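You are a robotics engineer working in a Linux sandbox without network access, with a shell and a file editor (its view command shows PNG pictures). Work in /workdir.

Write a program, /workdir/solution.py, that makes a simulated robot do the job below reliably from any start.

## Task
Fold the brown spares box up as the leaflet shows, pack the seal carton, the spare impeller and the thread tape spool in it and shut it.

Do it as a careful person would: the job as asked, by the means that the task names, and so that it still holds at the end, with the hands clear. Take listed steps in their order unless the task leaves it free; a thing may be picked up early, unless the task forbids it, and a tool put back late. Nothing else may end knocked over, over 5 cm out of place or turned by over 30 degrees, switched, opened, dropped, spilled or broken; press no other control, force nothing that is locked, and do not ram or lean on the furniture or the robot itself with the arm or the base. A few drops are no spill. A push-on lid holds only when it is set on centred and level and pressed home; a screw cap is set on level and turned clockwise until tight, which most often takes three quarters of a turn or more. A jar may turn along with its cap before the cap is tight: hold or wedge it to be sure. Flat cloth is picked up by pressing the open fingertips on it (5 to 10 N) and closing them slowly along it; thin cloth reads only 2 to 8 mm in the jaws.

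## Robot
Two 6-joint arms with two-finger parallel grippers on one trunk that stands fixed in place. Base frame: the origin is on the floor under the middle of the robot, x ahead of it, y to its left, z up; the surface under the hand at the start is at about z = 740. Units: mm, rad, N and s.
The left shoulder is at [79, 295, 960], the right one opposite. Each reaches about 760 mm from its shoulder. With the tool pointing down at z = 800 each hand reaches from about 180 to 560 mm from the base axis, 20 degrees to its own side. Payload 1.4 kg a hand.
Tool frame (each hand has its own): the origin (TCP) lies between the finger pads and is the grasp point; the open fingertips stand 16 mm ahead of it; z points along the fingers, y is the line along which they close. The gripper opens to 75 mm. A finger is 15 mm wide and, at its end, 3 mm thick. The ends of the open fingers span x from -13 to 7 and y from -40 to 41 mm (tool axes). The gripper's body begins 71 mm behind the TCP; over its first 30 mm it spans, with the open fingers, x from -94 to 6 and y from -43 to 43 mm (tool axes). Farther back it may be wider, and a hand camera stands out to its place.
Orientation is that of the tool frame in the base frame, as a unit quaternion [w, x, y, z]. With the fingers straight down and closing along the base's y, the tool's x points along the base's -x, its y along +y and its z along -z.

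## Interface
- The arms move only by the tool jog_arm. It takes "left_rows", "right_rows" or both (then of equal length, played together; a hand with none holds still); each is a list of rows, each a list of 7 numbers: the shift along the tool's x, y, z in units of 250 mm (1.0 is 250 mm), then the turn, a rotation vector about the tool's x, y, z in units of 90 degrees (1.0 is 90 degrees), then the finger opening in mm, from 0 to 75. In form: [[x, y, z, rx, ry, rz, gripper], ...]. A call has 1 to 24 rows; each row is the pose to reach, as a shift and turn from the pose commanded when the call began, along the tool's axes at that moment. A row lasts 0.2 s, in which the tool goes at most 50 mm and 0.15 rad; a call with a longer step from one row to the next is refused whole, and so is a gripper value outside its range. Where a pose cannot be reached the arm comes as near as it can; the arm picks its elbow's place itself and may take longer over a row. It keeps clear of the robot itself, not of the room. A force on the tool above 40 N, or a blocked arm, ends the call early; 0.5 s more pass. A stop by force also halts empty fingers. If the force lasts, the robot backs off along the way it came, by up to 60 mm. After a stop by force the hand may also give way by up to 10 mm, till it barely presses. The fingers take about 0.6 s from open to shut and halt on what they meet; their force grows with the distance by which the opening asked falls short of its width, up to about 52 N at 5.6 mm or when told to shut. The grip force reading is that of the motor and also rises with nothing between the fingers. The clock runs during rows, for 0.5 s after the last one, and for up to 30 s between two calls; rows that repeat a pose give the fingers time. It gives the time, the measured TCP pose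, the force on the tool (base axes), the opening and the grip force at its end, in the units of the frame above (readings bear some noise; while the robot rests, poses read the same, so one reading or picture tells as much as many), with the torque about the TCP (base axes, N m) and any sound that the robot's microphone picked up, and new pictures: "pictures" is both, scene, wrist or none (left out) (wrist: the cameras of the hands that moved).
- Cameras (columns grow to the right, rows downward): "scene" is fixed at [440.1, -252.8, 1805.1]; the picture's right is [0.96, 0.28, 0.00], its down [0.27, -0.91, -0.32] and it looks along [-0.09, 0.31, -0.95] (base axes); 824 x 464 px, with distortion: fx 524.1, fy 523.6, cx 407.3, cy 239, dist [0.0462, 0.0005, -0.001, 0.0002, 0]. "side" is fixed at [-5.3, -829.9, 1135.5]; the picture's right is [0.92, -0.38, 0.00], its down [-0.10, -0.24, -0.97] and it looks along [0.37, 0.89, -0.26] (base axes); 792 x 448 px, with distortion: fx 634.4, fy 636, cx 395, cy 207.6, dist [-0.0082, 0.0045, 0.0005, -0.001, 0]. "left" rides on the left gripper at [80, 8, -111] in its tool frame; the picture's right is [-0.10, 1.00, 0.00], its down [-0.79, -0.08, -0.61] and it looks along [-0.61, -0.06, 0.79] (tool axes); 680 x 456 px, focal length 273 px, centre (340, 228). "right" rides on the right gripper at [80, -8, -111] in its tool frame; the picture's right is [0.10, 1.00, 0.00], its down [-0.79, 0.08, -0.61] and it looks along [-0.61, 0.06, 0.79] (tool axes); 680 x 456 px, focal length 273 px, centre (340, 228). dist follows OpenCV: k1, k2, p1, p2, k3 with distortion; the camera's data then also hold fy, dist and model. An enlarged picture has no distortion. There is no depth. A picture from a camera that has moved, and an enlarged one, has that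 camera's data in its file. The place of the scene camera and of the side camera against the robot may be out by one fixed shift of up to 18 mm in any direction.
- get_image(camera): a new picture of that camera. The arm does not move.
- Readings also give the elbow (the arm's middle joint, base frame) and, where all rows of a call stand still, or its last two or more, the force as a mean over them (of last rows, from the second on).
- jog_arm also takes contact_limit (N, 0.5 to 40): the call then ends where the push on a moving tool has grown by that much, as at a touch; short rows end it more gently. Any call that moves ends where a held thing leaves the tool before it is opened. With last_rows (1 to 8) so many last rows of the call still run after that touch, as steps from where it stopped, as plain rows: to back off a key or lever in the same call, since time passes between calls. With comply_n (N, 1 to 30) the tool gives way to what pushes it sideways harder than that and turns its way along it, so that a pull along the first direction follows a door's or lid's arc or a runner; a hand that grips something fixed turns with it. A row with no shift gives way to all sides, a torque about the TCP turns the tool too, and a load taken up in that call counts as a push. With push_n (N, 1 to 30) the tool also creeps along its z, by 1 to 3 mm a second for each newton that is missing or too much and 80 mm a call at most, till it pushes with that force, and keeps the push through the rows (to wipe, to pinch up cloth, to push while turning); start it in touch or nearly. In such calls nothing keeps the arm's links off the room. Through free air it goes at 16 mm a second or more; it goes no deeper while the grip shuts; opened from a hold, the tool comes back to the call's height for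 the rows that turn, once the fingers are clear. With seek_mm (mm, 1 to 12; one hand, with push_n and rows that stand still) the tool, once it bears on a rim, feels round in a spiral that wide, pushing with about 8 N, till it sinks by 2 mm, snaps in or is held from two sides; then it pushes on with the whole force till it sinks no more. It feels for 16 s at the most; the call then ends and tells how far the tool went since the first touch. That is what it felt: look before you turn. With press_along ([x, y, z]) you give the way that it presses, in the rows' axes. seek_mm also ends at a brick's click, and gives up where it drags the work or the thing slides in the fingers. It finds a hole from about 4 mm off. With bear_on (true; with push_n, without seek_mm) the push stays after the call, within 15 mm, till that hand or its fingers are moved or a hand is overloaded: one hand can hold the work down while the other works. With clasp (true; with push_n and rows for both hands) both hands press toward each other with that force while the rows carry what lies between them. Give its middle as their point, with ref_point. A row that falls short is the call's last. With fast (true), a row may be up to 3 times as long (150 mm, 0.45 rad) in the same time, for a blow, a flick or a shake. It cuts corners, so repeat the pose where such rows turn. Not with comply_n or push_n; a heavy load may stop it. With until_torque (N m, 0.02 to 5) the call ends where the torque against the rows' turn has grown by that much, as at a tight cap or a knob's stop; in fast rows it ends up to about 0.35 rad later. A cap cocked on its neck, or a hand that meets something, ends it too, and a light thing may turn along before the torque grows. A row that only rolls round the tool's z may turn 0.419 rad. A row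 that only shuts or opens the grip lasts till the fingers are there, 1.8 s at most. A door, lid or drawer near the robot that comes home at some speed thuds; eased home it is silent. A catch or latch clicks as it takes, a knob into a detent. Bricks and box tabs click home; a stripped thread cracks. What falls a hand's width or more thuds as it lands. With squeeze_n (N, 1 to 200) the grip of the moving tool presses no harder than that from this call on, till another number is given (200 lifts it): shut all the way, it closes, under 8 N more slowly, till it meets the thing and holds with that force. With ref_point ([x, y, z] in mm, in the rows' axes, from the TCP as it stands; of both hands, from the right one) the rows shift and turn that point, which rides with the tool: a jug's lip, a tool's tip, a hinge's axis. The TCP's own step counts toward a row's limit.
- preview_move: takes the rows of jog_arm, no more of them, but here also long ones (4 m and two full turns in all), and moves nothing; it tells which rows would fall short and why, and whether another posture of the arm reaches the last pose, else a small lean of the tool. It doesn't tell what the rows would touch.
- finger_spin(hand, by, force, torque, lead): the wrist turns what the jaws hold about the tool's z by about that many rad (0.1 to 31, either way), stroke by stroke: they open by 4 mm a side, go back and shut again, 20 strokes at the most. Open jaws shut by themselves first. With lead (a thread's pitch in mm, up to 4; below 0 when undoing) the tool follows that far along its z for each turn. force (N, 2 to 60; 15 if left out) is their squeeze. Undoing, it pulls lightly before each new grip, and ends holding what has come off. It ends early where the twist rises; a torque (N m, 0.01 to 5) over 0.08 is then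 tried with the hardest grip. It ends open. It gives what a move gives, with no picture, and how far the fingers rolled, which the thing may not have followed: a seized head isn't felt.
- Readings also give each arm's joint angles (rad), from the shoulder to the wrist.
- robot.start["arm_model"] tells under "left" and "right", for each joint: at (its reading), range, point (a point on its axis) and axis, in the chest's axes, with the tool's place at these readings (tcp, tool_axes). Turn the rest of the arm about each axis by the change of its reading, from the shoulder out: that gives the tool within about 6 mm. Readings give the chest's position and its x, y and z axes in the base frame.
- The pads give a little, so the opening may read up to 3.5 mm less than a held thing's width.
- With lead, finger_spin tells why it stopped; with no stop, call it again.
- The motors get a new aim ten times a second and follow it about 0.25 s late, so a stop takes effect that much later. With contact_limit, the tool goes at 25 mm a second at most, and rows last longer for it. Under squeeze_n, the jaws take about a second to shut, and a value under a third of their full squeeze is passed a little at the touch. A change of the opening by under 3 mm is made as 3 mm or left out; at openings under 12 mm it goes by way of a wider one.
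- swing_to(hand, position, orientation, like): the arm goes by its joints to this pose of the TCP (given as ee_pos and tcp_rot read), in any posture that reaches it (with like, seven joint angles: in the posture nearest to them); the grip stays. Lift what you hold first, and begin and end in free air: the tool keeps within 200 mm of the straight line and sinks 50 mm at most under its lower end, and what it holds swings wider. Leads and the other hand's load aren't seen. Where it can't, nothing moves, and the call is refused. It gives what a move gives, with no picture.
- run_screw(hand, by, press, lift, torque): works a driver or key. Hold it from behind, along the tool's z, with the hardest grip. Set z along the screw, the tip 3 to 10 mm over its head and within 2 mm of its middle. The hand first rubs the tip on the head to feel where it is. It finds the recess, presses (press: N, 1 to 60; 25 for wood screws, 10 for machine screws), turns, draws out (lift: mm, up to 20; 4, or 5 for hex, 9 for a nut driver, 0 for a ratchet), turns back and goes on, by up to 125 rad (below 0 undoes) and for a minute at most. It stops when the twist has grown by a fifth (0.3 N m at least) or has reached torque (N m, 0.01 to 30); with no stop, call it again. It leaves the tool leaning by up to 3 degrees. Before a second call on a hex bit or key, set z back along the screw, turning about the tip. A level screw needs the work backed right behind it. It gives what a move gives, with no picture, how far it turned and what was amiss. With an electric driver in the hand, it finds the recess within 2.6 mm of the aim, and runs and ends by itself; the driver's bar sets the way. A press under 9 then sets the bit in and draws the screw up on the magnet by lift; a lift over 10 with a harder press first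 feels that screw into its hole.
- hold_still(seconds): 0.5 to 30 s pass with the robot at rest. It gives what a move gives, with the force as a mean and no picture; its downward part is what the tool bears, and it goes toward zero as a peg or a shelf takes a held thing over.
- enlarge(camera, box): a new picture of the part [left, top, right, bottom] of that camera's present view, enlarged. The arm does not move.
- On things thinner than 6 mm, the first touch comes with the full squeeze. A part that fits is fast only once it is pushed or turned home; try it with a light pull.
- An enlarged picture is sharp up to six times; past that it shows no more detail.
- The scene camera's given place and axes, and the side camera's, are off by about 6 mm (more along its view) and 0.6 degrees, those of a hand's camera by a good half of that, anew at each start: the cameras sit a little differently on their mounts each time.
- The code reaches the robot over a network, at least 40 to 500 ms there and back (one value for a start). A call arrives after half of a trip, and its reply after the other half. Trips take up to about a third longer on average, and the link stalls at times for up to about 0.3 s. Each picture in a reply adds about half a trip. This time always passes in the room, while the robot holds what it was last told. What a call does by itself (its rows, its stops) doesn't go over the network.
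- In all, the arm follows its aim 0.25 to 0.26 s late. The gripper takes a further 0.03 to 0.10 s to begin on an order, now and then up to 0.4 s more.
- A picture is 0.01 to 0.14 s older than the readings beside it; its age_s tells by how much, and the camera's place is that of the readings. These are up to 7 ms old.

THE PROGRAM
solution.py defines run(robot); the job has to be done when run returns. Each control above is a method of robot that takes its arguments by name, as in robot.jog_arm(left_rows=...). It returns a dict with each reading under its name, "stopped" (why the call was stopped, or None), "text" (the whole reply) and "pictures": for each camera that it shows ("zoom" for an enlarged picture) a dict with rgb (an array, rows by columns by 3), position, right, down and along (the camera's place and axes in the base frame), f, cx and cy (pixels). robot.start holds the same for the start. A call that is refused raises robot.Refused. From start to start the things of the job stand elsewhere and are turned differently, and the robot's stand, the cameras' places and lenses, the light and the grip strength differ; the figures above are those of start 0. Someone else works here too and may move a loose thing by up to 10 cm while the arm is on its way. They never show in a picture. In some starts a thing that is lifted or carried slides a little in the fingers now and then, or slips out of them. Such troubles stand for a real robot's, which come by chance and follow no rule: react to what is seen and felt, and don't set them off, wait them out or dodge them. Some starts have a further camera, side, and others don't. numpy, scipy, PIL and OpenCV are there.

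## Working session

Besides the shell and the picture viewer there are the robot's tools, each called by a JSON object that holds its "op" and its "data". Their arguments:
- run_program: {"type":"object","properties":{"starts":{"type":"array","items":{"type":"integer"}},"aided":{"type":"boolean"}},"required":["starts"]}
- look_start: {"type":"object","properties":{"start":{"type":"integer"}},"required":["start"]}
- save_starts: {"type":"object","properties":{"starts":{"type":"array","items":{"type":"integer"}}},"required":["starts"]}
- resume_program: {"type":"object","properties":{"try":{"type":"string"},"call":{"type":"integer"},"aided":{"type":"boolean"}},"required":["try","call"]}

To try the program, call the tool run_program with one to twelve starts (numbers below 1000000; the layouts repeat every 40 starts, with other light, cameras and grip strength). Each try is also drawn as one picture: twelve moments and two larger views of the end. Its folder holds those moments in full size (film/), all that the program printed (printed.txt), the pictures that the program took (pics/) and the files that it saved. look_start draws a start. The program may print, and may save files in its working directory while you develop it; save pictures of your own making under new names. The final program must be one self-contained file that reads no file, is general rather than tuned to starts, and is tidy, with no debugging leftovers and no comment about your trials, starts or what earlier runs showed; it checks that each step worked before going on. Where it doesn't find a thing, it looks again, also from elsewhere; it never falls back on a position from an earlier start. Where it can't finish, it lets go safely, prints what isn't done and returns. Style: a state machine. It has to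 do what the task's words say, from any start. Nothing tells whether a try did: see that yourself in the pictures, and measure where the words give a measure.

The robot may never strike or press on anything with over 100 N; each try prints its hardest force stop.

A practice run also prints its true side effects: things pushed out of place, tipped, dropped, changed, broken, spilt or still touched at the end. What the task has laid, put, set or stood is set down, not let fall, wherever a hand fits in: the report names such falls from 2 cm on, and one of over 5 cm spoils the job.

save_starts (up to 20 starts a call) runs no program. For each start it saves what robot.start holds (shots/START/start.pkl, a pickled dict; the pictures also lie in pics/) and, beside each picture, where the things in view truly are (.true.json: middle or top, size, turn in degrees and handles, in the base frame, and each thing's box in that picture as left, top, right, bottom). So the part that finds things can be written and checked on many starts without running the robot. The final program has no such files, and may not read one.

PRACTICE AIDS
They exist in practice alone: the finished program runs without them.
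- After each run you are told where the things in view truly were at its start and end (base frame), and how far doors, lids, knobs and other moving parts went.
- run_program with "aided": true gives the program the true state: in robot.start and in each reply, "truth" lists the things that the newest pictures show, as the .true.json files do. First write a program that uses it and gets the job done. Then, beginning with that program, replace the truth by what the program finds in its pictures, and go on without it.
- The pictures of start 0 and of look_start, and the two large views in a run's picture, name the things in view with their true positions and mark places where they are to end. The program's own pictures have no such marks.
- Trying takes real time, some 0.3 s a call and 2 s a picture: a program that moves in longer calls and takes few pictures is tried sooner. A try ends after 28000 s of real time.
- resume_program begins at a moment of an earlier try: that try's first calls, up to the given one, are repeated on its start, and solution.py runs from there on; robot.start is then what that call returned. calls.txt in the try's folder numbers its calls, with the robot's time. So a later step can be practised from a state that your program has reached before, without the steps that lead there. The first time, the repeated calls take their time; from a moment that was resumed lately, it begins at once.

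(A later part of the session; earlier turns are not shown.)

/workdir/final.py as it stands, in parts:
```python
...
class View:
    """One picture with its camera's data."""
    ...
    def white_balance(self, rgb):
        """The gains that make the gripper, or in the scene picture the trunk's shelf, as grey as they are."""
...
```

View /workdir/m.png

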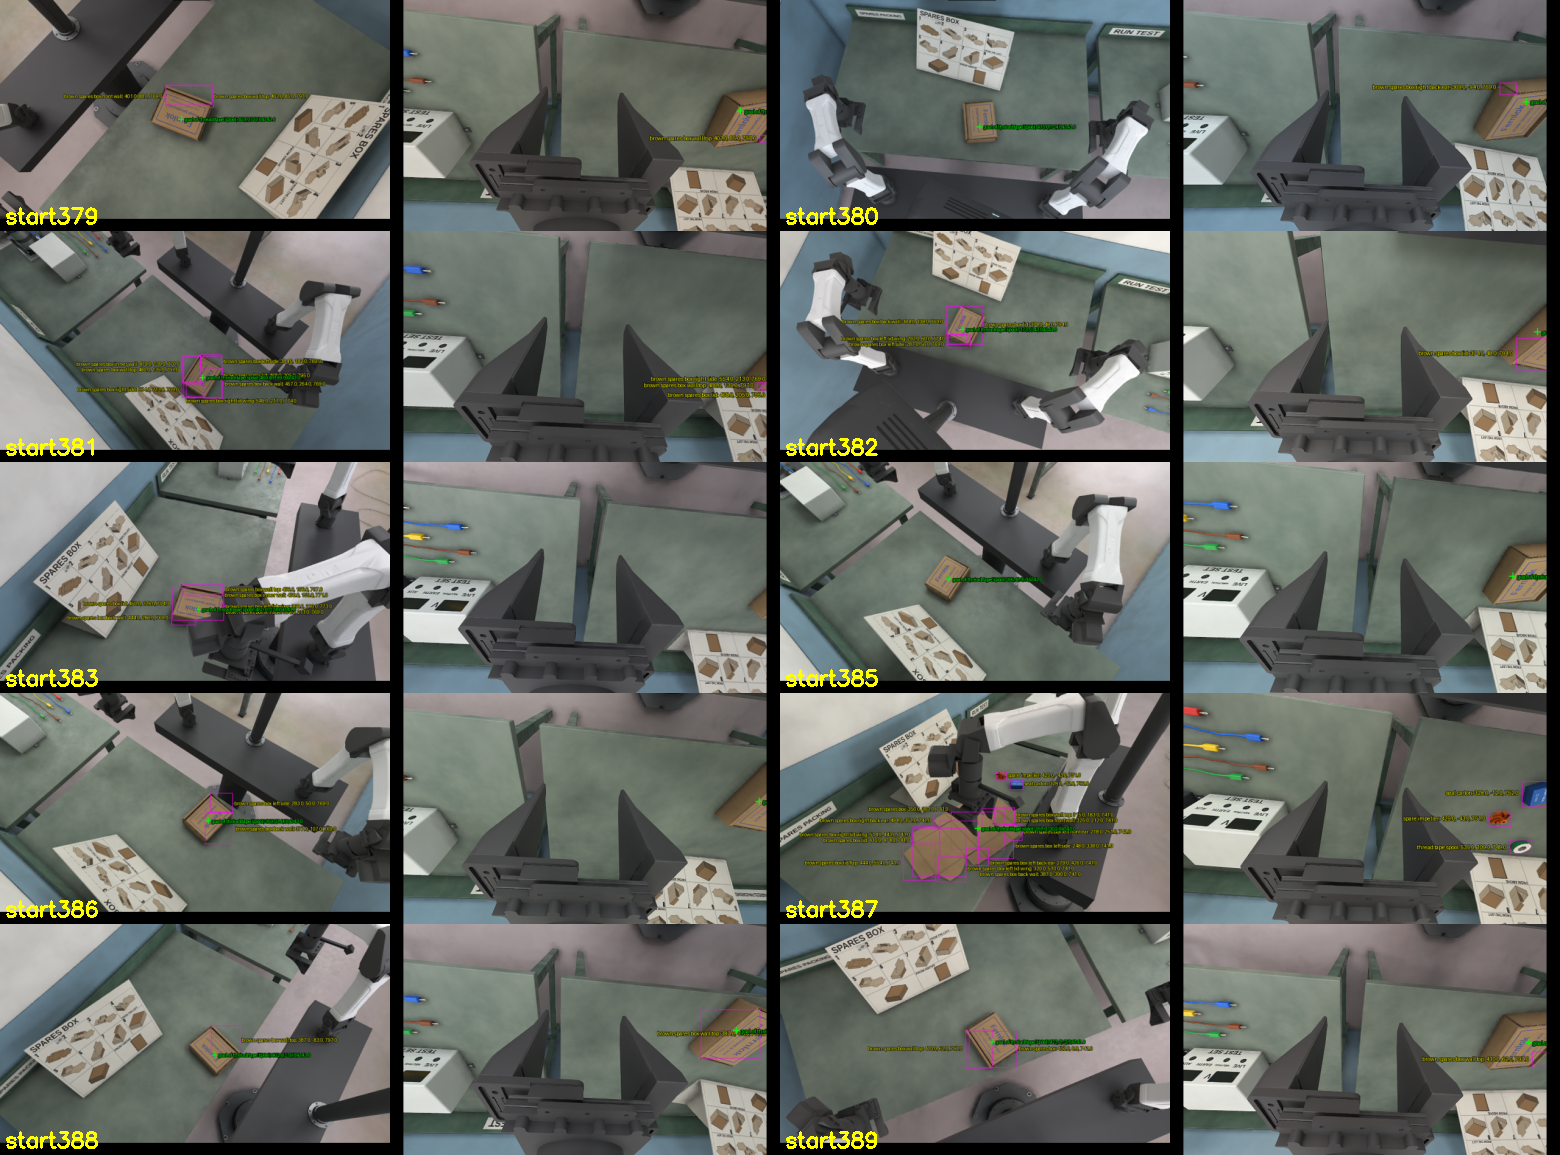

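```bash
cd /workdir && ls runs/135_start387/pics | tr '\n' ' ' | cut -c1-400; echo; cat runs/135_start387/calls.txt | head -8; sed -n '/^class Belief/,/^class Rig/p' solution.py; sed -n '/    def overview/,/    def touch_down/p' solution.py | head -50; sed -n '/    def glance/,/^    def /p' solution.py
```

```text
000_left.json 000_left.png 000_right.json 000_right.png 000_scene.json 000_scene.png 000_side.json 000_side.png 008_scene.json 008_scene.png 009_scene.json 009_scene.png 010_scene.json 010_scene.png 011_scene.json 011_scene.png 012_scene.json 012_scene.png 013_scene.json 013_scene.png 014_scene.json 014_scene.png 015_scene.json 015_scene.png 016_scene.json 016_scene.png 017_scene.json 017_scene.pn

1 0.9 s swing_to
2 4.8 s jog_arm
3 5.8 s swing_to
4 11.5 s jog_arm
5 13.1 s jog_arm
6 13.4 s get_image
7 15.2 s get_image
8 16.8 s get_image
class Belief:
    """A Kalman filter for the joints' offsets, the cameras' mounts, the box's place and its creases' angles."""

    OFFSET = {'left': slice(0, 6), 'right': slice(6, 12)}
    PLAY = {'left': slice(12, 18), 'right': slice(18, 24)}
    MOUNT = {'left': slice(24, 30), 'right': slice(30, 36), 'scene': slice(36, 42)}
    BOX = slice(42, 45)
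    CREASE = {name: 45 + i for i, name in enumerate(NAMES)}
    AT_FIRST = np.r_[rad([1.2, 1.2, 1.2, 2.2, 2, 2.2] * 2), [1e-4] * 12, [3, 3, 4.5, .007, .007, .007] * 2,
                     12, 12, 14, [.011] * 3, 300, 300, 3, [.1] * 15]
    # for doubt in the model
    SLACK = np.r_[[.008] * 12, [0] * 12, [1.5, 1.5, 1.5, .004, .004, .004] * 3, 4, 4, .015, 0, [2] * 14]
    CREEP = np.r_[[0] * 46, [.5] * 14]
    APEXES = np.array([[5.7, -39.55, 16.5], [5.7, 39.55, 16.5]])

    def __init__(self):
        self.x, self.P = np.zeros(len(self.AT_FIRST)), np.diag(self.AT_FIRST ** 2)

    def forget(self):
        self.renew(slice(None), 0, self.AT_FIRST)

    def doubt_calibration(self):
        self.P = self.P + np.diag(self.AT_FIRST * (np.arange(len(self.x)) < self.BOX.start) / 2) ** 2

    def renew(self, index, value, spread):
        """Forgets what was known about some entries."""
        self.x[index] = value
        self.P[index, :] = 0
        self.P[:, index] = 0
        index = np.arange(len(self.x))[index]
        self.P[index, index] = np.square(spread)

    def expect(self, spread=8, **angles):
        for name, angle in angles.items():
            self.renew(self.CREASE[name], angle, spread)

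    def box_nudged(self, shift=6, angle=2):
        self.P[self.BOX, self.BOX] += np.diag([shift, shift, rad(angle)]) ** 2

    def offsets(self, hand, x=None):
        x = self.x if x is None else x
        return x[self.OFFSET[hand]] + x[self.PLAY[hand]]

    def box(self, x=None):
        bx, by, yaw = (self.x if x is None else x)[self.BOX]
        return turn(Z, yaw), np.array([bx, by, BENCH])

    def angles(self, x=None):
        x = self.x if x is None else x
        return {name: x[i] for name, i in self.CREASE.items()}

    def spread(self, name):
        return np.sqrt(self.P[self.CREASE[name], self.CREASE[name]])

    def camera(self, view, x=None):
        """The true place and axes of a view's camera."""
        x = self.x if x is None else x
        mount = x[self.MOUNT[view.camera]]
        if view.camera == 'scene':
            return view.place + mount[:3], view.axes @ exp_rot(mount[3:]).T
        p, R = view.chain.links(view.q + self.offsets(view.camera, x))[:2]
        return p + R @ (view.mount + mount[:3]), view.mount_axes @ (R @ exp_rot(mount[3:])).T

    def jacobian(self, measure, x, entries):
        base, J = measure(x), None
        for i in entries:
            moved = x.copy()
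            step = 1e-3 * np.sqrt(self.P[i, i]) + 1e-7
            moved[i] += step
            J = np.zeros((len(base), len(x))) if J is None else J
            J[:, i] = (measure(moved) - base) / step
        return base, J

    def posterior(self, J, weights, P):
        return np.linalg.solve(np.eye(len(P)) + P @ (J.T * weights) @ J, P)

    def update(self, measure, seen, noise, entries, gate=4):
        """Takes in a measurement unless it is too unlikely."""
        base, J = self.jacobian(measure, self.x, entries)
        error = seen - base
        if error @ np.linalg.solve(J @ self.P @ J.T + noise ** 2 * np.eye(len(error)), error) > gate ** 2:
            return False
        self.P = self.posterior(J, noise ** -2, self.P)
        self.x = self.x + self.P @ J.T @ error / noise ** 2
        return True

    def see_fingers(self, view):
        """The open fingertips show how the camera sits on the hand."""
        index = self.MOUNT[view.camera]

        def measure(x):
            return view.pixels(self.APEXES, view.mount + x[index][:3], view.mount_axes @ exp_rot(x[index][3:]).T).ravel()

        seen = [view.finger_apex(near) for near in measure(self.x).reshape(2, 2)]
        return all(s is not None for s in seen) and self.update(
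            measure, np.ravel(seen), 0.8, range(index.start, index.stop))

    def rim_pixels(self, view, x, panel, points):
        Rb, tb = self.box(x)
        poses = list(panel_poses(self.angles(x)).values())
        R, t = np.array([p[0] for p in poses])[panel], np.array([p[1] for p in poses])[panel]
        return view.pixels((np.einsum('nij,nj->ni', R, points) + t) @ Rb.T + tb, *self.camera(view, x))

    def silhouette(self, view, x):
        """Rim points at which the card should stand against something else, with their picture normals."""
        (Rb, tb), (place, axes), poses = self.box(x), self.camera(view, x), panel_poses(self.angles(x))
        eye, panel = Rb.T @ (place - tb), RIM[:, 0].astype(int)
        R, t = (np.array([p[k] for p in poses.values()])[panel] for k in (0, 1))
        out, up = np.einsum('nij,nj->ni', R[:, :, :2], RIM[:, 3:]), R[:, :, 2]
        rays = np.einsum('nij,nj->ni', R[:, :, :2], RIM[:, 1:3]) + t + up * CARD / 2 - eye
        face = np.where((rays * out).sum(1) * (rays * up).sum(1) < 0, 1, -1)[:, None]
        points, rays = np.c_[RIM[:, 1:3], (1 + face) * CARD / 2], rays + face * up * CARD / 2
        across, depth = np.cross(rays, np.cross(out, up)), rays @ Rb.T @ axes[2]
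        across *= (np.sign((across * (out + face * up)).sum(1)) * np.maximum(depth / view.focal[0], .6)
                   / (np.linalg.norm(across, axis=1) + 1e-9))[:, None]
        pixels, beside = (view.pixels((eye + r) @ Rb.T + tb, place, axes) for r in (rays, rays + across))
        along = view.pixels((eye + rays + np.cross(out, up)) @ Rb.T + tb, place, axes) - pixels
        normals = along[:, ::-1] * [1, -1] / (np.linalg.norm(along, axis=1, keepdims=True) + 1e-9)
        normals *= np.sign((normals * (beside - pixels)).sum(1))[:, None]
        keep = (depth > 30) & (np.linalg.norm(along, axis=1) * depth > .3 * view.focal[0])
        keep &= (pixels > 6).all(1) & (pixels < np.array(view.hidden.shape[::-1]) - 7).all(1)
        keep[keep] = view.hidden[tuple(pixels[keep].astype(int).T[::-1])] == 0
        for k, wanted in ((-2, panel), (2.5, -1), (5, -1)):
            keep[keep] = first_hit(poses, eye, (rays + k * across)[keep]) == np.broadcast_to(wanted, keep.shape)[keep]
        return panel[keep], points[keep], pixels[keep], normals[keep], view.focal[0] / depth[keep]

    def see_box(self, view, start=None):
        """Fits the card's outline to a picture, from another place if one is given; gives the share that was found."""
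        parts = [self.MOUNT[view.camera], self.BOX]
        if view.camera in HANDS:
            parts += [self.OFFSET[view.camera], self.PLAY[view.camera]]
        entries = [i for s in parts for i in range(s.start, s.stop)] + list(self.CREASE.values())
        x, widest, loose = self.x.copy(), None, self.P + np.diag(self.SLACK ** 2)
        x[self.BOX] = x[self.BOX] if start is None else start
        for reach in (40, 25, 14, 8, 5, 3, 3):
            panel, points, pixels, normals, scale = self.silhouette(view, x)
            if len(panel) < 15:
                return 0
            J = self.jacobian(lambda y: (self.rim_pixels(view, y, panel, points) * normals).sum(1), x, entries)[1]
            widest = widest or max(8, 3 * np.sqrt(np.percentile((J @ loose * J).sum(1), 90)))
            reach = int(min(reach, widest))
            shift, sharp = view.seek(pixels, normals, reach)
            found = sharp > max(5, .3 * np.percentile(sharp, 70))
            noise, seen, guess = np.maximum(max(reach / 5, .6), .4 * scale), shift + J @ (x - self.x), x - self.x
            for width in (4, 2, 1, 1, 1):
                weights = found / (1 + ((seen - J @ guess) / (noise * width)) ** 2) ** 2 / (6 * noise ** 2)
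                guess = self.posterior(J, weights, loose) @ J.T @ (weights * seen)
            x = self.x + guess
        left, leeway = seen - J @ guess, np.maximum(2, 1.3 * scale)
        good = found & (np.abs(left) < leeway) | view.card_ends(pixels, normals * (leeway[:, None] + .5))
        P = self.posterior(J, weights, self.P + np.diag((self.SLACK / 12) ** 2))
        change = P @ J.T @ (weights * seen)
        surprise = weights @ (seen * (seen - J @ change) - left ** 2)
        if good.sum() < 25 or good.mean() < .7 or start is not None and surprise > 30:
            return 0
        self.x, self.P = self.x + change, (P + P.T) / 2
        return good.mean()

    def find_box(self, view, reach=(112, 112, rad(38)), steps=(14, 3)):
        """Searches a picture for the box within reach of where it was, then fits its outline."""
        (Rb, tb), (place, axes), poses = self.box(), self.camera(view), panel_poses(self.angles())
        eye, ground = Rb.T @ (place - tb), np.insert(np.moveaxis(np.mgrid[-220:221:11., -260:361:11.], 0, -1), 2, 0, -1)
        covered = (first_hit(poses, eye, ground.reshape(-1, 3) - eye) >= 0).reshape(ground.shape[:2])
        outside = ground[(cv2.dilate(covered.astype('u1'), np.ones((3, 3))) > 0) & ~covered]
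        inside = panel_points(self.angles())
        best = view.match(view.card, inside[::len(inside) // 170], outside, self.x[self.BOX], reach, steps, place, axes)
        before, found = (self.x.copy(), self.P.copy()), self.see_box(view, best)
        if not found:       # it is not the camera that is off: the box has been moved
            self.renew(self.BOX, best, [8, 8, rad(2.5)])
            found = self.see_box(view)
        if not found:
            self.x, self.P = before
        return found

    def explain(self, views, guesses=({},), enough=.94):
        """Takes the guess of crease angles that best suits some pictures; searches for the box if need be."""
        before, best = (self.x, self.P + np.diag(self.CREEP ** 2)), (0, self.x, self.P)
        for search, guess in product((False, True), guesses):
            if best[0] > (.86 if search else enough):
                break
            self.x, self.P = before[0].copy(), before[1].copy()
            self.expect(**guess)
            found = np.mean([self.find_box(view) if search and view is views[0] else self.see_box(view) for view in views])
            if found > best[0] + .02:
                best = found, self.x, self.P
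        _, self.x, self.P = best
        return best[0]


# ---------------------------------------------------------------- moving and looking

class Rig:
    def overview(self):
        return self.view(self.robot.get_image(camera='scene')['pictures']['scene'], 'scene')

    def row(self, hand, q, grip, force, at):
        """The command that brings the links to q while the point `at` pushes with `force`."""
        arm = self.arms[hand]
        aim = q - self.belief.offsets(hand)
        if arm.aim is not None:
            arm.sense = np.clip(arm.sense + (aim - arm.aim) / .003, -1, 1)
        arm.aim, arm.force, arm.grip = aim, force, grip
        give, (p, _, points, axes) = arm.bend(q, force, at)[1], arm.chain.links(q)
        arm.eased = 1 / max(1, np.abs(give).max() / self.MOST_GIVE,
                            np.linalg.norm(give @ np.cross(axes, p - points)) / self.MOST_LAG)
        beyond, give = arm.bend(q, force * arm.eased, at)
        return (*arm.chain.links(aim - beyond + give + FRICTION * arm.sense + arm.trim)[:2], grip)

    def line(self, hand, tip=None, R=None, grip=None, force=None, step=20, rows=1, point=(0, 0, 0)):
        """Rows along a straight line; what is left out stays. `point`, from the tips in the tool's axes, pushes."""
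        arm, q = self.arms[hand], self.aim(hand)
        (tip0, R0), grip0, force0 = arm.chain.tip(q), arm.grip, arm.force
        shift = np.zeros(3) if tip is None else tip - tip0
        spin = np.zeros(3) if R is None else log_rot(R @ R0.T)
        more = np.zeros(3) if force is None else force - force0
        wider = 0 if grip is None else grip - grip0
        count = int(np.ceil(max(rows, np.linalg.norm(shift) / step, np.linalg.norm(spin) / .09, np.linalg.norm(more) / 4)))
        out = []
        for s in np.arange(1, count + 1) / count:
            t, Rs = tip0 + s * shift, exp_rot(s * spin) @ R0
            q = self.solve(hand, t, Rs, -.02)
            if q is None:
                raise Trouble(f'the {hand} hand cannot reach {t.round()}')
            out.append(self.row(hand, q, grip0 + s * wider, force0 + s * more, t + Rs @ point))
        return out

    def play(self, hand, rows, **options):
        """Sends rows to an arm, in steps and calls that are not too long."""
        arm, self.last_moved = self.arms[hand], hand
        while rows:
            steps = []
            for (p0, R0, *_), (p, R, grip) in zip([arm.command] + rows, rows):
                spin = log_rot(R @ R0.T)
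                count = int(max(np.linalg.norm(p - p0) / 45, np.linalg.norm(spin) / .135)) + 1
                steps += [(p0 + s * (p - p0), exp_rot(s * spin) @ R0, grip) for s in np.arange(1, count + 1) / count]
            (p0, R0), part, rows = arm.command, steps[:24], steps[24:]
            self.take(self.robot.jog_arm(**options, **{hand + '_rows': [
                [*map(float, R0.T @ (p - p0) / 250), *map(float, log_rot(R0.T @ R) / rad(90)), float(np.clip(grip, 0, 75))]
                for p, R, grip in part]}))
            arm.command = part[-1][:2]
            stop, short = self.reply['stopped'], re.search(r'out of reach.*?row (\d+)', self.reply['text'])
            if short and not stop:      # the command stays as near to that row as it could come
    def glance(self, hand):
        """A picture from a hand's camera."""
        view = self.view(self.robot.get_image(camera=hand)['pictures'][hand], hand)
        if self.arms[hand].gap > 74:
            self.belief.see_fingers(view)
        self.belief.renew(Belief.PLAY[hand], 0, [.002, .003, .003, .004, .004, .004])
        return view

    def overview(self):
```

```bash
cd /workdir && python - <<'E'
import cv2,glob,json,numpy as np, cand_135 as S
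f=sorted(glob.glob('runs/135_start387/pics/*_scene.png'))[1]
j=json.load(open(f[:-4]+'.json')); print(f,j)
bgr=cv2.imread(f)
try:
    v=S.View({**j,'rgb':bgr[...,::-1].copy()},'scene')
    print('gain',v.white_balance(cv2.GaussianBlur(v.rgb.astype('f4'),(0,0),.8)))
    c=((v.card+1)*127).astype('u1')
    d=np.clip((v.red-v.blue)*400,0,255).astype('u1')
    cv2.imwrite('m.png',np.vstack([np.hstack([bgr,cv2.cvtColor(c,8)]),np.hstack([cv2.cvtColor(d,8),cv2.resize(cv2.imread('runs/135_start387/pics/000_left.png'),bgr.shape[1::-1])])]))
except Exception as e: print(repr(e)); cv2.imwrite('m.png',bgr)
E
ls *.py | tr '\n' ' ' | cut -c1-1500; ls shots | wc -l
```

```text
runs/135_start387/pics/008_scene.png {'position': [51.4, 805.1, 1459.7], 'right': [-0.8434, -0.5373, 0.0], 'down': [-0.3781, 0.5935, -0.7104], 'along': [0.3817, -0.5992, -0.7037], 'f': 486.3, 'cx': 407.3, 'cy': 239.0, 'fy': 485.8, 'dist': [0.0462, 0.0005, -0.001, 0.0002, 0], 'model': 'radial', 'age_s': 0.054}
gain [1.03048846 1.         1.02619662]
bel.py boxm.py brk.py build.py cal1.py cal2.py cal3.py cand_100.py cand_103.py cand_116.py cand_122.py cand_131.py cand_133.py cand_135.py core.py core_12.py core_13.py core_14.py core_15.py core_16.py core_17.py core_18.py core_19.py core_20.py core_21.py core_22.py core_23.py core_24.py core_v1.py core_v2.py crop.py cs.py dev.py drops.py dry.py e1.py e19.py e2.py e20.py e21.py e22.py e23.py e24.py e25.py e26.py e27.py e28.py e29.py e3.py e30.py e31.py e32.py e33.py e34.py e35.py e4.py ed.py ends.py exp_ears.py exp_pinch.py fallback_095.py feas.py final.py final_old.py fold.py fr.py geo.py gp.py jd.py job.py job_12.py job_13.py job_131.py job_133.py job_14.py job_15.py job_16.py job_17.py job_18.py job_19.py job_20.py job_21.py job_22.py job_23.py job_24.py job_25.py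 job_26.py job_v1.py job_v2.py job_v3.py kin.py last.py leaf.py lib0.py lib1.py lib2.py lint.py mm.py mont.py mont371.py p1.py p2.py p3.py p4.py p5.py p6.py p7.py p8.py p9.py pc.py pk.py pst.py pst2.py reach.py rect.py relook.py scan.py scan2.py scan3.py solution.py stub.py summ.py sv.py sv_131.py sv_133.py sv_15.py sv_16.py sv_17.py sv_18.py sv_19.py sv_20.py sv_21.py sv_25.py sv_v2.py sv_v3.py t1.py t10.py t11.py t12.py t13.py t14.py t15.py t16.py t17.py t18.py t19.py t2.py t20.py t208.py t21.py t22.py t23.py t23b.py t24.py t25.py t3.py t344.py t344b.py t4.py t5.py t6.py t7.py t8.py t9.py t_b.py t_b2.py t_cal.py t_cart.py t_clr.py t_ekf.py t_fold.py t_fold2.py t_fold3.py t_fold4.py t_fold5.py t_fold6.py t_g.py 
42
```

View /workdir/m.png

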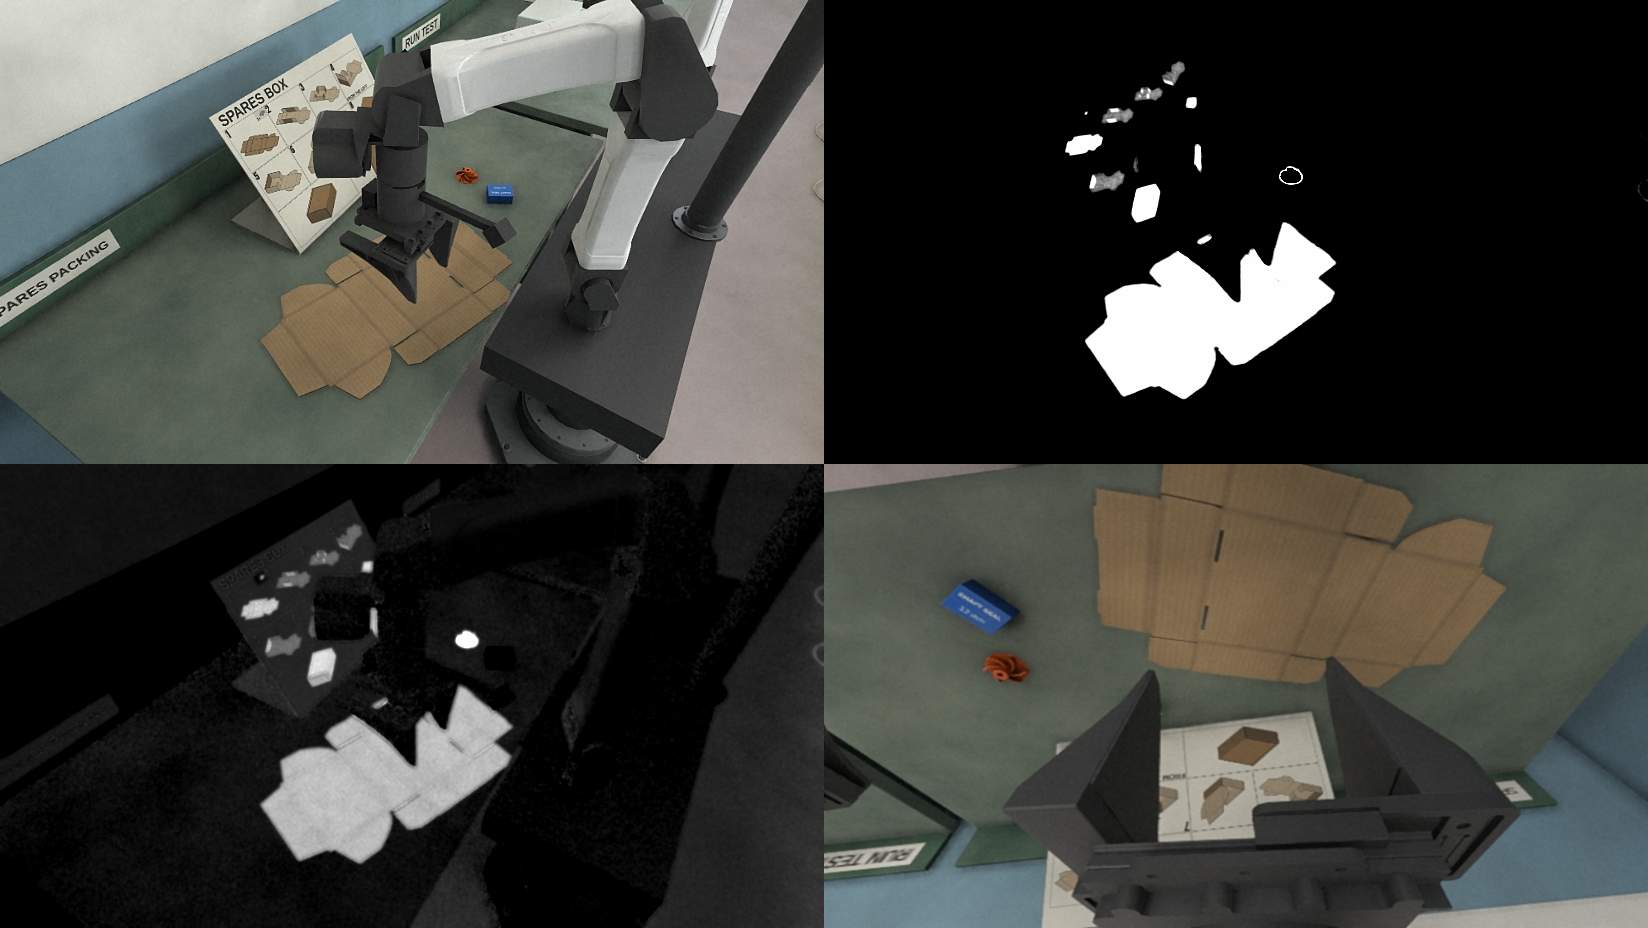

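{"op": "save_starts", "data": {"starts": [387]}}

```text
shots/387: start.pkl, pics/000_scene.true.json, pics/000_right.true.json, pics/000_left.true.json, pics/000_side.true.json
```

```bash
cd /workdir && sed -n '/    def match(/,/^class Belief/p' solution.py | head -40; sed -n '/^class Rig/,/    def glance/p' solution.py | head -120; sed -n '/    def travel(/,/    def park(/p' solution.py; sed -n '/    def surroundings(/,/^    def /p' solution.py; sed -n 1,40p dry.py | cut -c1-200
```

```text
    def match(self, evidence, inside, outside, near, reach, steps, place, axes):
        """The x, y and yaw within reach of `near` at which points inside and outside a thing best suit the evidence."""
        evidence = np.pad(np.where(self.hidden, 0, evidence), 1)
        points, signs = np.vstack([inside, outside]), np.r_[np.ones(len(inside)), -np.ones(len(outside))]
        for step in steps:
            grid = np.meshgrid(*[np.arange(-r, r + 1, step) for r in reach[:2]], 0)
            shifts = np.stack(grid, -1).reshape(-1, 1, 3) + [*near[:2], BENCH]
            yaws, scores = near[2] + np.arange(-reach[2], reach[2] + 1e-3, step / 150), []
            for yaw in yaws:
                pixels = self.pixels(points @ turn(Z, yaw).T + shifts, place, axes)
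                u, v = np.clip(pixels + 1.5, 0, np.array(evidence.shape[::-1]) - 1).astype(int).T
                scores.append(signs @ evidence[v, u] / len(signs))
            i, j = np.unravel_index(np.argmax(scores), np.shape(scores))
            near, reach = np.array([*shifts[j, 0, :2], yaws[i]]), (step, step, step / 150)
        return near

    def seek(self, pixels, normals, reach):
        """How far along each normal the card ends, and how sharply."""
        steps = np.arange(-reach - 2, reach + 3)
        where = (pixels[:, None] + steps[None, :, None] * normals[:, None]).transpose(2, 0, 1)[::-1]
        along = (normals * [1, -1]).T[:, :, None]
        brown = np.mean([map_coordinates(self.brown, where + k * along, order=1, mode='nearest')
                         for k in (-4, -2, 0, 2, 4)], 0)
        fall = brown[:, :-2] - brown[:, 2:]
        fall[map_coordinates(self.hidden, where, order=0, mode='nearest')[:, 1:-1] > 0] = 0
        beyond = np.mean([map_coordinates(self.card, where + k * normals.T[::-1, :, None], order=1, mode='nearest')
                          for k in (3, 5, 7)], 0)
        steps = steps[1:-1]
        best = (fall * np.interp(beyond[:, 1:-1], [0, .9],
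                                 [1, .2]) * np.exp(-.35 * (steps / reach) ** 2))[:, 1:-1].argmax(1) + 1
        a, b, c = (fall[np.arange(len(fall)), best + k] for k in (-1, 0, 1))
        return steps[best] + np.clip(.5 * (a - c) / np.minimum(a - 2 * b + c, -1e-6), -.5, .5), b

    def card_ends(self, pixels, steps):
        """Whether the tint is that of card one step before each pixel and is not one step beyond."""
        before, beyond = (map_coordinates(self.card, (pixels + k * steps).T[::-1], order=1, mode='nearest')
                          for k in (-1, 1))
        return (before > .3) & (beyond < -.3)

    def finger_apex(self, near):
class Rig:
    """Both arms, moved in true coordinates, and the cameras."""

    REST = {'left': (np.array([250, 450, 960.]), upright(-X)), 'right': (np.array([250, -480, 960.]), upright(-X))}
    PART_SQUEEZE = 20
    MOST_GIVE, MOST_LAG = .13, 84       # how far a joint and the tool may be held back before the arm counts as blocked

    def __init__(self, robot):
        self.robot, self.belief = robot, Belief()
        self.arms = {hand: Arm(robot.start, hand) for hand in HANDS}
        self.reply = robot.start
        self.obstacles, self.clicks, self.last_moved = {}, 0, HANDS[0]

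    def take(self, reply):
        self.reply = reply
        self.clicks += reply['text'].partition('heard:')[2].count('click')
        for arm in self.arms.values():
            arm.read(reply)

    def joints(self, hand):
        """The true joint angles."""
        arm = self.arms[hand]
        return arm.q + self.belief.offsets(hand) + arm.bend(arm.q, arm.force, arm.pose[0])[0]

    def tip(self, hand):
        return self.arms[hand].chain.tip(self.joints(hand))

    def solve(self, hand, tip, R, margin=.03):
        return self.arms[hand].chain.solve(tip, R, margin, self.belief.offsets(hand))

    def aim(self, hand):
        """The true joint angles that the arm was last sent to."""
        arm = self.arms[hand]
        return self.joints(hand) if arm.aim is None else arm.aim + self.belief.offsets(hand)

    def view(self, picture, camera):
        view = View(picture, camera)
        if camera in HANDS:
            arm = self.arms[camera]
            view.chain, view.q = arm.chain, self.joints(camera) - self.belief.offsets(camera)
            view.mount, view.mount_axes = arm.pose[1].T @ (view.place - arm.pose[0]), view.axes @ arm.pose[1]
            eye = view.mount + self.belief.x[Belief.MOUNT[camera]][:3], view.mount_axes
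            finger = np.array([(6, 0, 16), (6, 3, 16), (-5, 0, 16), (-47, 0, -27), (-95, 0, -47), (8, 11, -15),
                               (9, 26, -53), (9, 0, -58), (-95, 26, -54), (9, 24, -66)]) + arm.gap / 2 * Y
            for points in (finger, finger * [1, -1, 1], shell([-95, -45, -100], [10, 45, -54], 200)):
                view.hide_hull(points, *eye)
            if arm.load is not None:
                view.hide_hull(arm.load, *eye)
        for hand, arm in self.arms.items():
            if hand != camera:
                view.hide(arm.chain.surface(self.joints(hand), arm.gap, LINKS), *self.belief.camera(view), 14)
        view.hide_shelf(*self.belief.camera(view))
        return view

    def glance(self, hand):
    def travel(self, hand, tip, R, grip):
        """Takes a hand through free air to a pose."""
        arm = self.arms[hand]
        if not arm.exact:
            self.make_exact(hand)
        start, goal = self.aim(hand), self.solve(hand, tip, R, -.01)
        if goal is None:
            raise Trouble(f'the {hand} hand cannot reach {tip.round()}')
        trees, gap, arm.trim = self.surroundings(hand), max(grip, arm.gap), np.zeros(6)
        ends = [(arm.chain.tip(q)[0], self.clearance(hand, q, gap, trees)) for q in (start, goal)]

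        def steps(a, b, size):
            return np.linspace(a, b, int(np.abs(b - a).max() / size) + 2)[1:]

        def free(a, b, margin):
            for q in steps(a, b, .05):
                here = arm.chain.tip(q)[0]
                wanted = min([margin] + [room - 2 + margin / 150 * np.linalg.norm(here - end) for end, room in ends])
                if self.clearance(hand, q, gap, trees) < wanted:
                    return False
            return True

        def raised(q, by):
            t, Rq = arm.chain.tip(q)
            for way in (Z, unit(Z - Rq[:, 2]), -Rq[:, 2]):
                up = self.solve(hand, t + by * way, Rq)
                if up is not None:
                    return up
            return q - by / 400 * np.array([0, 1, 0, 0, 0, 0])

        routes = [[]] + [[raised(start, a), raised(goal, b)]
                         for a, b in ((40, 40), (90, 40), (40, 90), (100, 100), (170, 170))]
        random, offsets = np.random.default_rng(0), self.belief.offsets(hand)
        routes += [[r[0], raised((r[0] + r[1]) / 2, 60) + random.normal(0, .25, 6), r[1]] for r in routes[1:] * 8]
        for margin, via in [(25, via) for via in routes[:14]] + [(margin, via) for margin in (16, 9) for via in routes]:
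            route = [start] + [np.clip(q - offsets, arm.chain.low + .04, arm.chain.high - .04) + offsets
                               for q in via] + [goal]
            if all(free(a, b, margin) for a, b in zip(route, route[1:])):
                path = [q for a, b in zip(route, route[1:]) for q in steps(a, b, .055)]
                return self.play(hand, [self.row(hand, q, grip, np.zeros(3), tip) for q in path + [goal]],
                                 squeeze_n=200 if arm.load is None else self.PART_SQUEEZE)
        raise Trouble(f'the {hand} hand finds no free way to {tip.round()}')

    def park(self, hand):
    def surroundings(self, hand):
        """Trees of all that a hand has to keep clear of: the things, and the other arm."""
        (R, t), second = self.belief.box(), other(hand)
        return (cKDTree(np.vstack([panel_points(self.belief.angles()) @ R.T + t, *self.obstacles.values()])),
                *self.arm_trees(second, [self.aim(second)], [self.arms[second].gap]))

    def clearance(self, hand, q, gap, trees, bench=True):
"""python dry.py layout [v]: whole job with a fake robot (no vision, no physics)"""
import sys,pickle,json,runpy,os,io,contextlib,glob,time
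from jd import *
class Fake:
    class Refused(Exception): pass
    def __init__(s,n):
        s.start=pickle.load(open(f'/workdir/shots/{n}/start.pkl','rb')); s.start['stopped']=None; s.T={}
        for fn in glob.glob(f'/workdir/shots/{n}/pics/*.true.json'): s.T.update({t['name']:t for t in json.load(open(fn))['things']})
        s.k={h:Chain(s.start,h) for h in HANDS}; s.q={h:s.k[h].q0.copy() for h in s.k}; s.cmd={h:s.k[h].links(s.q[h])[:2] for h in s.k}; s.g={h:75 for h in s.k}; s.n=0; s.least=8; s.sq=200
    def rep(s):
        r=dict(s.start); s.n+=1; r['text']='heard: click, click'
        for h in s.k:
            p,R=s.k[h].links(s.q[h])[:2]; r[h+'_ee_pos']=p; r[h+'_tcp_rot']=np.roll(Rotation.from_matrix(R).as_quat(),1); r[h+'_joint angles']=np.insert(s.q[h],2,0); r[h+'_finger_gap']=s.g[h]
        return r
    def jog_arm(s,**k):
        for h in s.k:
            p0,R0=s.cmd[h]; prev=np.zeros(7)
            for r in k.get(h+'_rows',[]):
                r=np.array(r)
                assert np.linalg.norm(r[:3]-prev[:3])*250<50 and np.linalg.norm(log_rot(exp_rot(r[3:6]*np.pi/2)@exp_rot(prev[3:6]*np.pi/2).T))<.15, ('step',h,r-prev)
                prev=r; s.cmd[h]=p,R=(p0+R0@r[:3]*250,R0@exp_rot(r[3:6]*np.pi/2)); q=s.k[h].solve(p+16*R[:,2],R,-.03)
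                if q is None: raise Trouble(f'FAKE reach {h} {p}')
                s.q[h]=q; s.sq=k.get('squeeze_n',getattr(s,'sq',200)) if 1 else 0; s.g[h]=max(r[6],s.least)+12*(s.__dict__['sq']<9.5)
        return s.rep()
    def __getattr__(s,n): return lambda **k: s.rep()
def patch(F,n):
    Rig.glance=Rig.overview=lambda *a:None; Belief.explain=lambda *a:1; Folder.has_card=lambda *a:True; Rig.settle=Scout.sight=lambda *a:None; Rig.touch_down=lambda *a:True; Folder.lower=lambda s,h,w:
    def survey(s):
        r=s.rig; b=F.T['brown spares box']; r.belief.x[Belief.BOX]=[*b['centre'][:2],rad(b['yaw'])]
        v=r.view(F.start['pictures']['scene'],'scene')
        g=r.view(F.start['pictures']['right'],'right'); r.glance=lambda h:g
        for h in HANDS: r.park(h)
        s.map_bench(v); del r.glance; e,L=pickle.load(open('/workdir/state/env.pkl','rb'))[n]; s.bench[:,0]=e,e+620
        for p in s.parts: t=F.T[p.name]; s.put_down(p,np.array([*t['centre'][:2],rad(t['yaw']-90)]))
        for h in HANDS: list(islice(s.box_views(h),1)) or print('no viewpoint',h); r.park(h)
    Scout.survey=survey
    def spot(s,view):
        for p in s.parts:
            if p.spot is not None: p.place=np.zeros(3)
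            if p.place is None and hasattr(p,'pulled'): s.put_down(p,p.pulled); del p.pulled
```

```bash
cd /workdir && cmp solution.py cand_135.py && wc -l core.py sv.py job.py solution.py && grep -n "class Scout" -A170 sv.py | head -330
```

```text
   911 core.py
   347 sv.py
  1595 job.py
  2852 solution.py
  5705 total
183:class Scout:
184-    """Finds the bench and what is on it."""
185-
186-    def __init__(self, rig):
187-        self.rig, self.belief = rig, rig.belief
188-        self.bench, self.parts = None, [Impeller(), Carton(), Spool()]
189-
190-    def survey(self):
191-        for hand in HANDS:
192-            self.rig.park(hand)
193-        self.belief.forget()
194-        view = self.rig.overview()
195-        self.belief.x[Belief.BOX] = 440, 100, 0
196-        if not self.belief.find_box(view, (220, 360, np.pi), (20, 8, 3)):
197-            raise Trouble('the blank is not to be seen')
198-        self.map_bench(view)
199-        for hand in HANDS:      # the hands' cameras also tell how the scene camera is off
200-            any(self.belief.explain([glance]) > .8 for glance in self.box_views(hand))
201-            self.rig.park(hand)
202-        view = self.rig.overview()
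203-        if not self.belief.see_box(view):
204-            raise Trouble('the cameras do not agree on where the blank is')
205-        self.map_bench(view)
206-        for part in self.parts:
207-            self.locate(part)
208-
209-    def map_bench(self, view):
210-        ring = self.belief.box()[1] + np.vstack([circle(radius, 0, 120) for radius in (190, 240, 290)])
211-        colour = bench_colour(view, self.belief, ring)
212-        leaflet = self.rig.obstacles['leaflet'] = find_leaflet(view, self.belief, colour)
213-        view.hide(leaflet[::3], *self.belief.camera(view), 20)
214-        evidence, glance = bench_evidence(view, self.belief, colour), self.rig.glance('right')
215-        glance.hide(leaflet, *self.belief.camera(glance), 20)
216-        from_hand = bench_evidence(glance, self.belief, bench_colour(glance, self.belief, GROUND[evidence > 0]))
217-        self.bench = find_bench(evidence, from_hand)
218-        self.seen = evidence, from_hand  # dev
219-        self.bench[1, 1] = max(self.bench[1, 1] - 30, self.rig.REST['left'][0][1] + 85)
220-        walls = shell([*self.bench[0] - 20, BENCH], [*self.bench[1] + 10, BENCH + 360], 14)
221-        self.rig.obstacles['walls'] = walls[(walls[:, :2] > self.bench[1] + 9).any(1)]
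222-        self.spot_parts(view)
223-
224-    def walls_in_front(self, view, camera):
225-        """Where a picture shows the outsides of the box's panels."""
226-        (R, t), walls = self.belief.box(), np.zeros_like(view.hidden)
227-        for name, (Rp, tp) in panel_poses(self.belief.angles()).items():
228-            if (camera[0] - t - R @ tp) @ R @ Rp[:, 2] < 0:
229-                corners = (np.insert(PANELS[name][3], 2, 0, axis=1) @ Rp.T + tp) @ R.T + t
230-                cv2.fillPoly(walls, [view.pixels(corners, *camera).clip(-3e3, 3e3).astype('i4')], 1)
231-        return walls > 0
232-
233-    def masks(self, view, camera):
234-        """Where a picture has each part's colours, and where a part might be behind something."""
235-        view.hide(self.rig.obstacles['leaflet'], *camera, 20)
236-        masks = [part.coloured(view) & (view.hidden == 0) for part in self.parts]
237-        return masks, np.any([*masks, view.hidden > 0, self.walls_in_front(view, camera)], 0)
238-
239-    def surer_than(self, part):
240-        """The parts whose colours are harder to mistake; a lamp's glare on one of them may look like this part."""
241-        return self.parts[:self.parts.index(part)]
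242-
243-    def sight(self, part, view, higher):
244-        """A part's place as seen by a camera that is higher than believed, or None."""
245-        place, axes = self.belief.camera(view)
246-        camera = place + higher * Z, axes
247-        masks, screened = self.masks(view, camera)
248-        return part.find(view, camera, self.bench, masks[self.parts.index(part)], screened, self.surer_than(part))
249-
250-    def spot_parts(self, view):
251-        """Notes the places of those parts that a picture shows, and gives these parts."""
252-        camera, (R, t), yaw, seen = self.belief.camera(view), self.belief.box(), self.belief.x[Belief.BOX][2], []
253-        masks, screened = self.masks(view, camera)
254-        for part, mask in zip(self.parts, masks):
255-            if part.spot is not None:
256-                part.place = np.array([*(R[:2, :2] @ part.spot[:2] + t[:2]), part.spot[2] + yaw])
257-                share = part.share_shown(view, camera, mask)
258-                if share > .12 and (share < .6 or view.camera not in HANDS):     # it is there, but does not show its exact place
259-                    seen.append(part)
260-                    continue
261-            elif any(each.lies_near(part.place, 25) for each in self.surer_than(part)):
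262-                self.put_down(part, None)
263-            place = part.find(view, camera, self.bench, mask, screened, self.surer_than(part))
264-            if place is None:
265-                continue
266-            if part.lies_near(place, 18) and view.camera not in HANDS and part.share_shown(view, camera, view.hidden > 0) > .1:
267-                place = part.place.copy()       # half hidden, but still there
268-            if part.place is not None:      # of the yaws that look alike, the nearest
269-                place[2] = part.place[2] + (not part.is_round) * ((place[2] - part.place[2] + np.pi / 2) % np.pi - np.pi / 2)
270-            spot = np.array([*(place[:2] - t[:2]) @ R[:2, :2], place[2] - yaw])
271-            inside = self.belief.angles()['F'] > 80 and (abs(spot[:2]) < (80, 60)).all()
272-            if inside or part.spot is None:     # a packed part is sought outside only once it has been missed in the box
273-                self.put_down(part, place, spot if inside else None)
274-                seen.append(part)
275-        return seen
276-
277-    def put_down(self, part, place, spot=None):
278-        """Notes where a part lies: on the bench, in the box, or, with no place, nowhere that is known."""
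279-        part.place, part.spot = place, spot
280-        self.rig.obstacles.pop(part.name, None)
281-        if place is not None and spot is None:
282-            self.rig.obstacles[part.name] = part.points(place)
283-
284-    def packed_beside(self, part):
285-        """The other parts in the box, as seen from above in its frame."""
286-        return [each.points(each.spot)[:, :2] for each in self.parts if each.spot is not None and each is not part]
287-
288-    def viewpoints(self, hand, target):
289-        """Takes a hand to one pose after the other from which its camera sees a point of the bench."""
290-        chain = self.rig.arms[hand].chain
291-        self.rig.park(other(hand))
292-        for swerve, back, up in ((0, 60, 160), (40, 110, 150), (-40, 110, 150), (0, 220, 200), (0, 60, 230)):
293-            away = (chain.foot - target) * [1, 1, 0]
294-            back, away = max(back, np.linalg.norm(away) - 430), turn(Z, rad(swerve)) @ unit(away)
295-            tip, R = (target + back * away) * [1, 1, 0] + (BENCH + up) * Z, upright(away, np.clip((back - 130) / 8, 0, 20))
296-            q = self.rig.solve(hand, tip, R, .05)
297-            if q is not None and self.rig.clearance(hand, q, 75, self.rig.surroundings(hand)) > 30:
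298-                with suppress(Trouble):
299-                    self.rig.travel(hand, tip, R, 75)
300-                    yield self.rig.glance(hand)
301-
302-    def nearer_hand(self, point):
303-        return min(HANDS, key=lambda hand: np.linalg.norm(self.rig.arms[hand].chain.foot - point))
304-
305-    def box_views(self, hand):
306-        R, t = self.belief.box()
307-        return self.viewpoints(hand, t + 30 * R[:, 1])
308-
309-    def look_round(self, outcomes):
310-        """Finds the box and the angles of its creases anew, from above and from both sides."""
311-        bent = {name: angle for name, angle in self.belief.angles().items() if abs(angle) > 8 or any(name in known for known in outcomes)}
312-        guesses, views = [{**bent, **outcome} for outcome in ({}, *outcomes)], [self.rig.overview()]
313-        self.belief.box_nudged()
314-        self.belief.explain(views, guesses)
315-        for hand in HANDS:
316-            views += islice(self.box_views(hand), 1)
317-        self.belief.box_nudged(2, 1)
318-        if self.belief.explain(views, guesses, 1) < .5:
319-            self.belief.doubt_calibration()
320-            raise Trouble('the box is not to be made out')
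321-
322-    def count_packed(self):
323-        """Looks into the open box; a part that is not to be seen there has to be searched for."""
324-        missing, middle = set(self.parts), self.belief.box()[1]
325-        for hand in (self.nearer_hand(middle), other(self.nearer_hand(middle))):
326-            views = self.viewpoints(hand, middle)
327-            while missing and (view := next(views, None)):
328-                if self.belief.explain([view]):
329-                    missing -= set(self.spot_parts(view))
330-        missing -= set(self.spot_parts(self.rig.overview()))
331-        for part in missing:
332-            self.put_down(part, None)
333-
334-    def locate(self, part):
335-        """Searches the bench and the box for a part whose place is not known."""
336-        if part.place is not None:
337-            return
338-        for hand in HANDS:
339-            self.rig.park(hand)
340-        if part in self.spot_parts(self.rig.overview()):
341-            return
342-        targets = [self.belief.box()[1]]
343-        targets += [np.array([*self.bench[0] + (x, y), BENCH]) for y in (160, 420, 700, 980) for x in (130, 380)]
344-        for count, target in product((1, 3), targets):
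345-            if any(part in self.spot_parts(view) for view in islice(self.viewpoints(self.nearer_hand(target), target), count)):
346-                return
347-        raise Trouble(f'the {part.name} is not to be seen')
```

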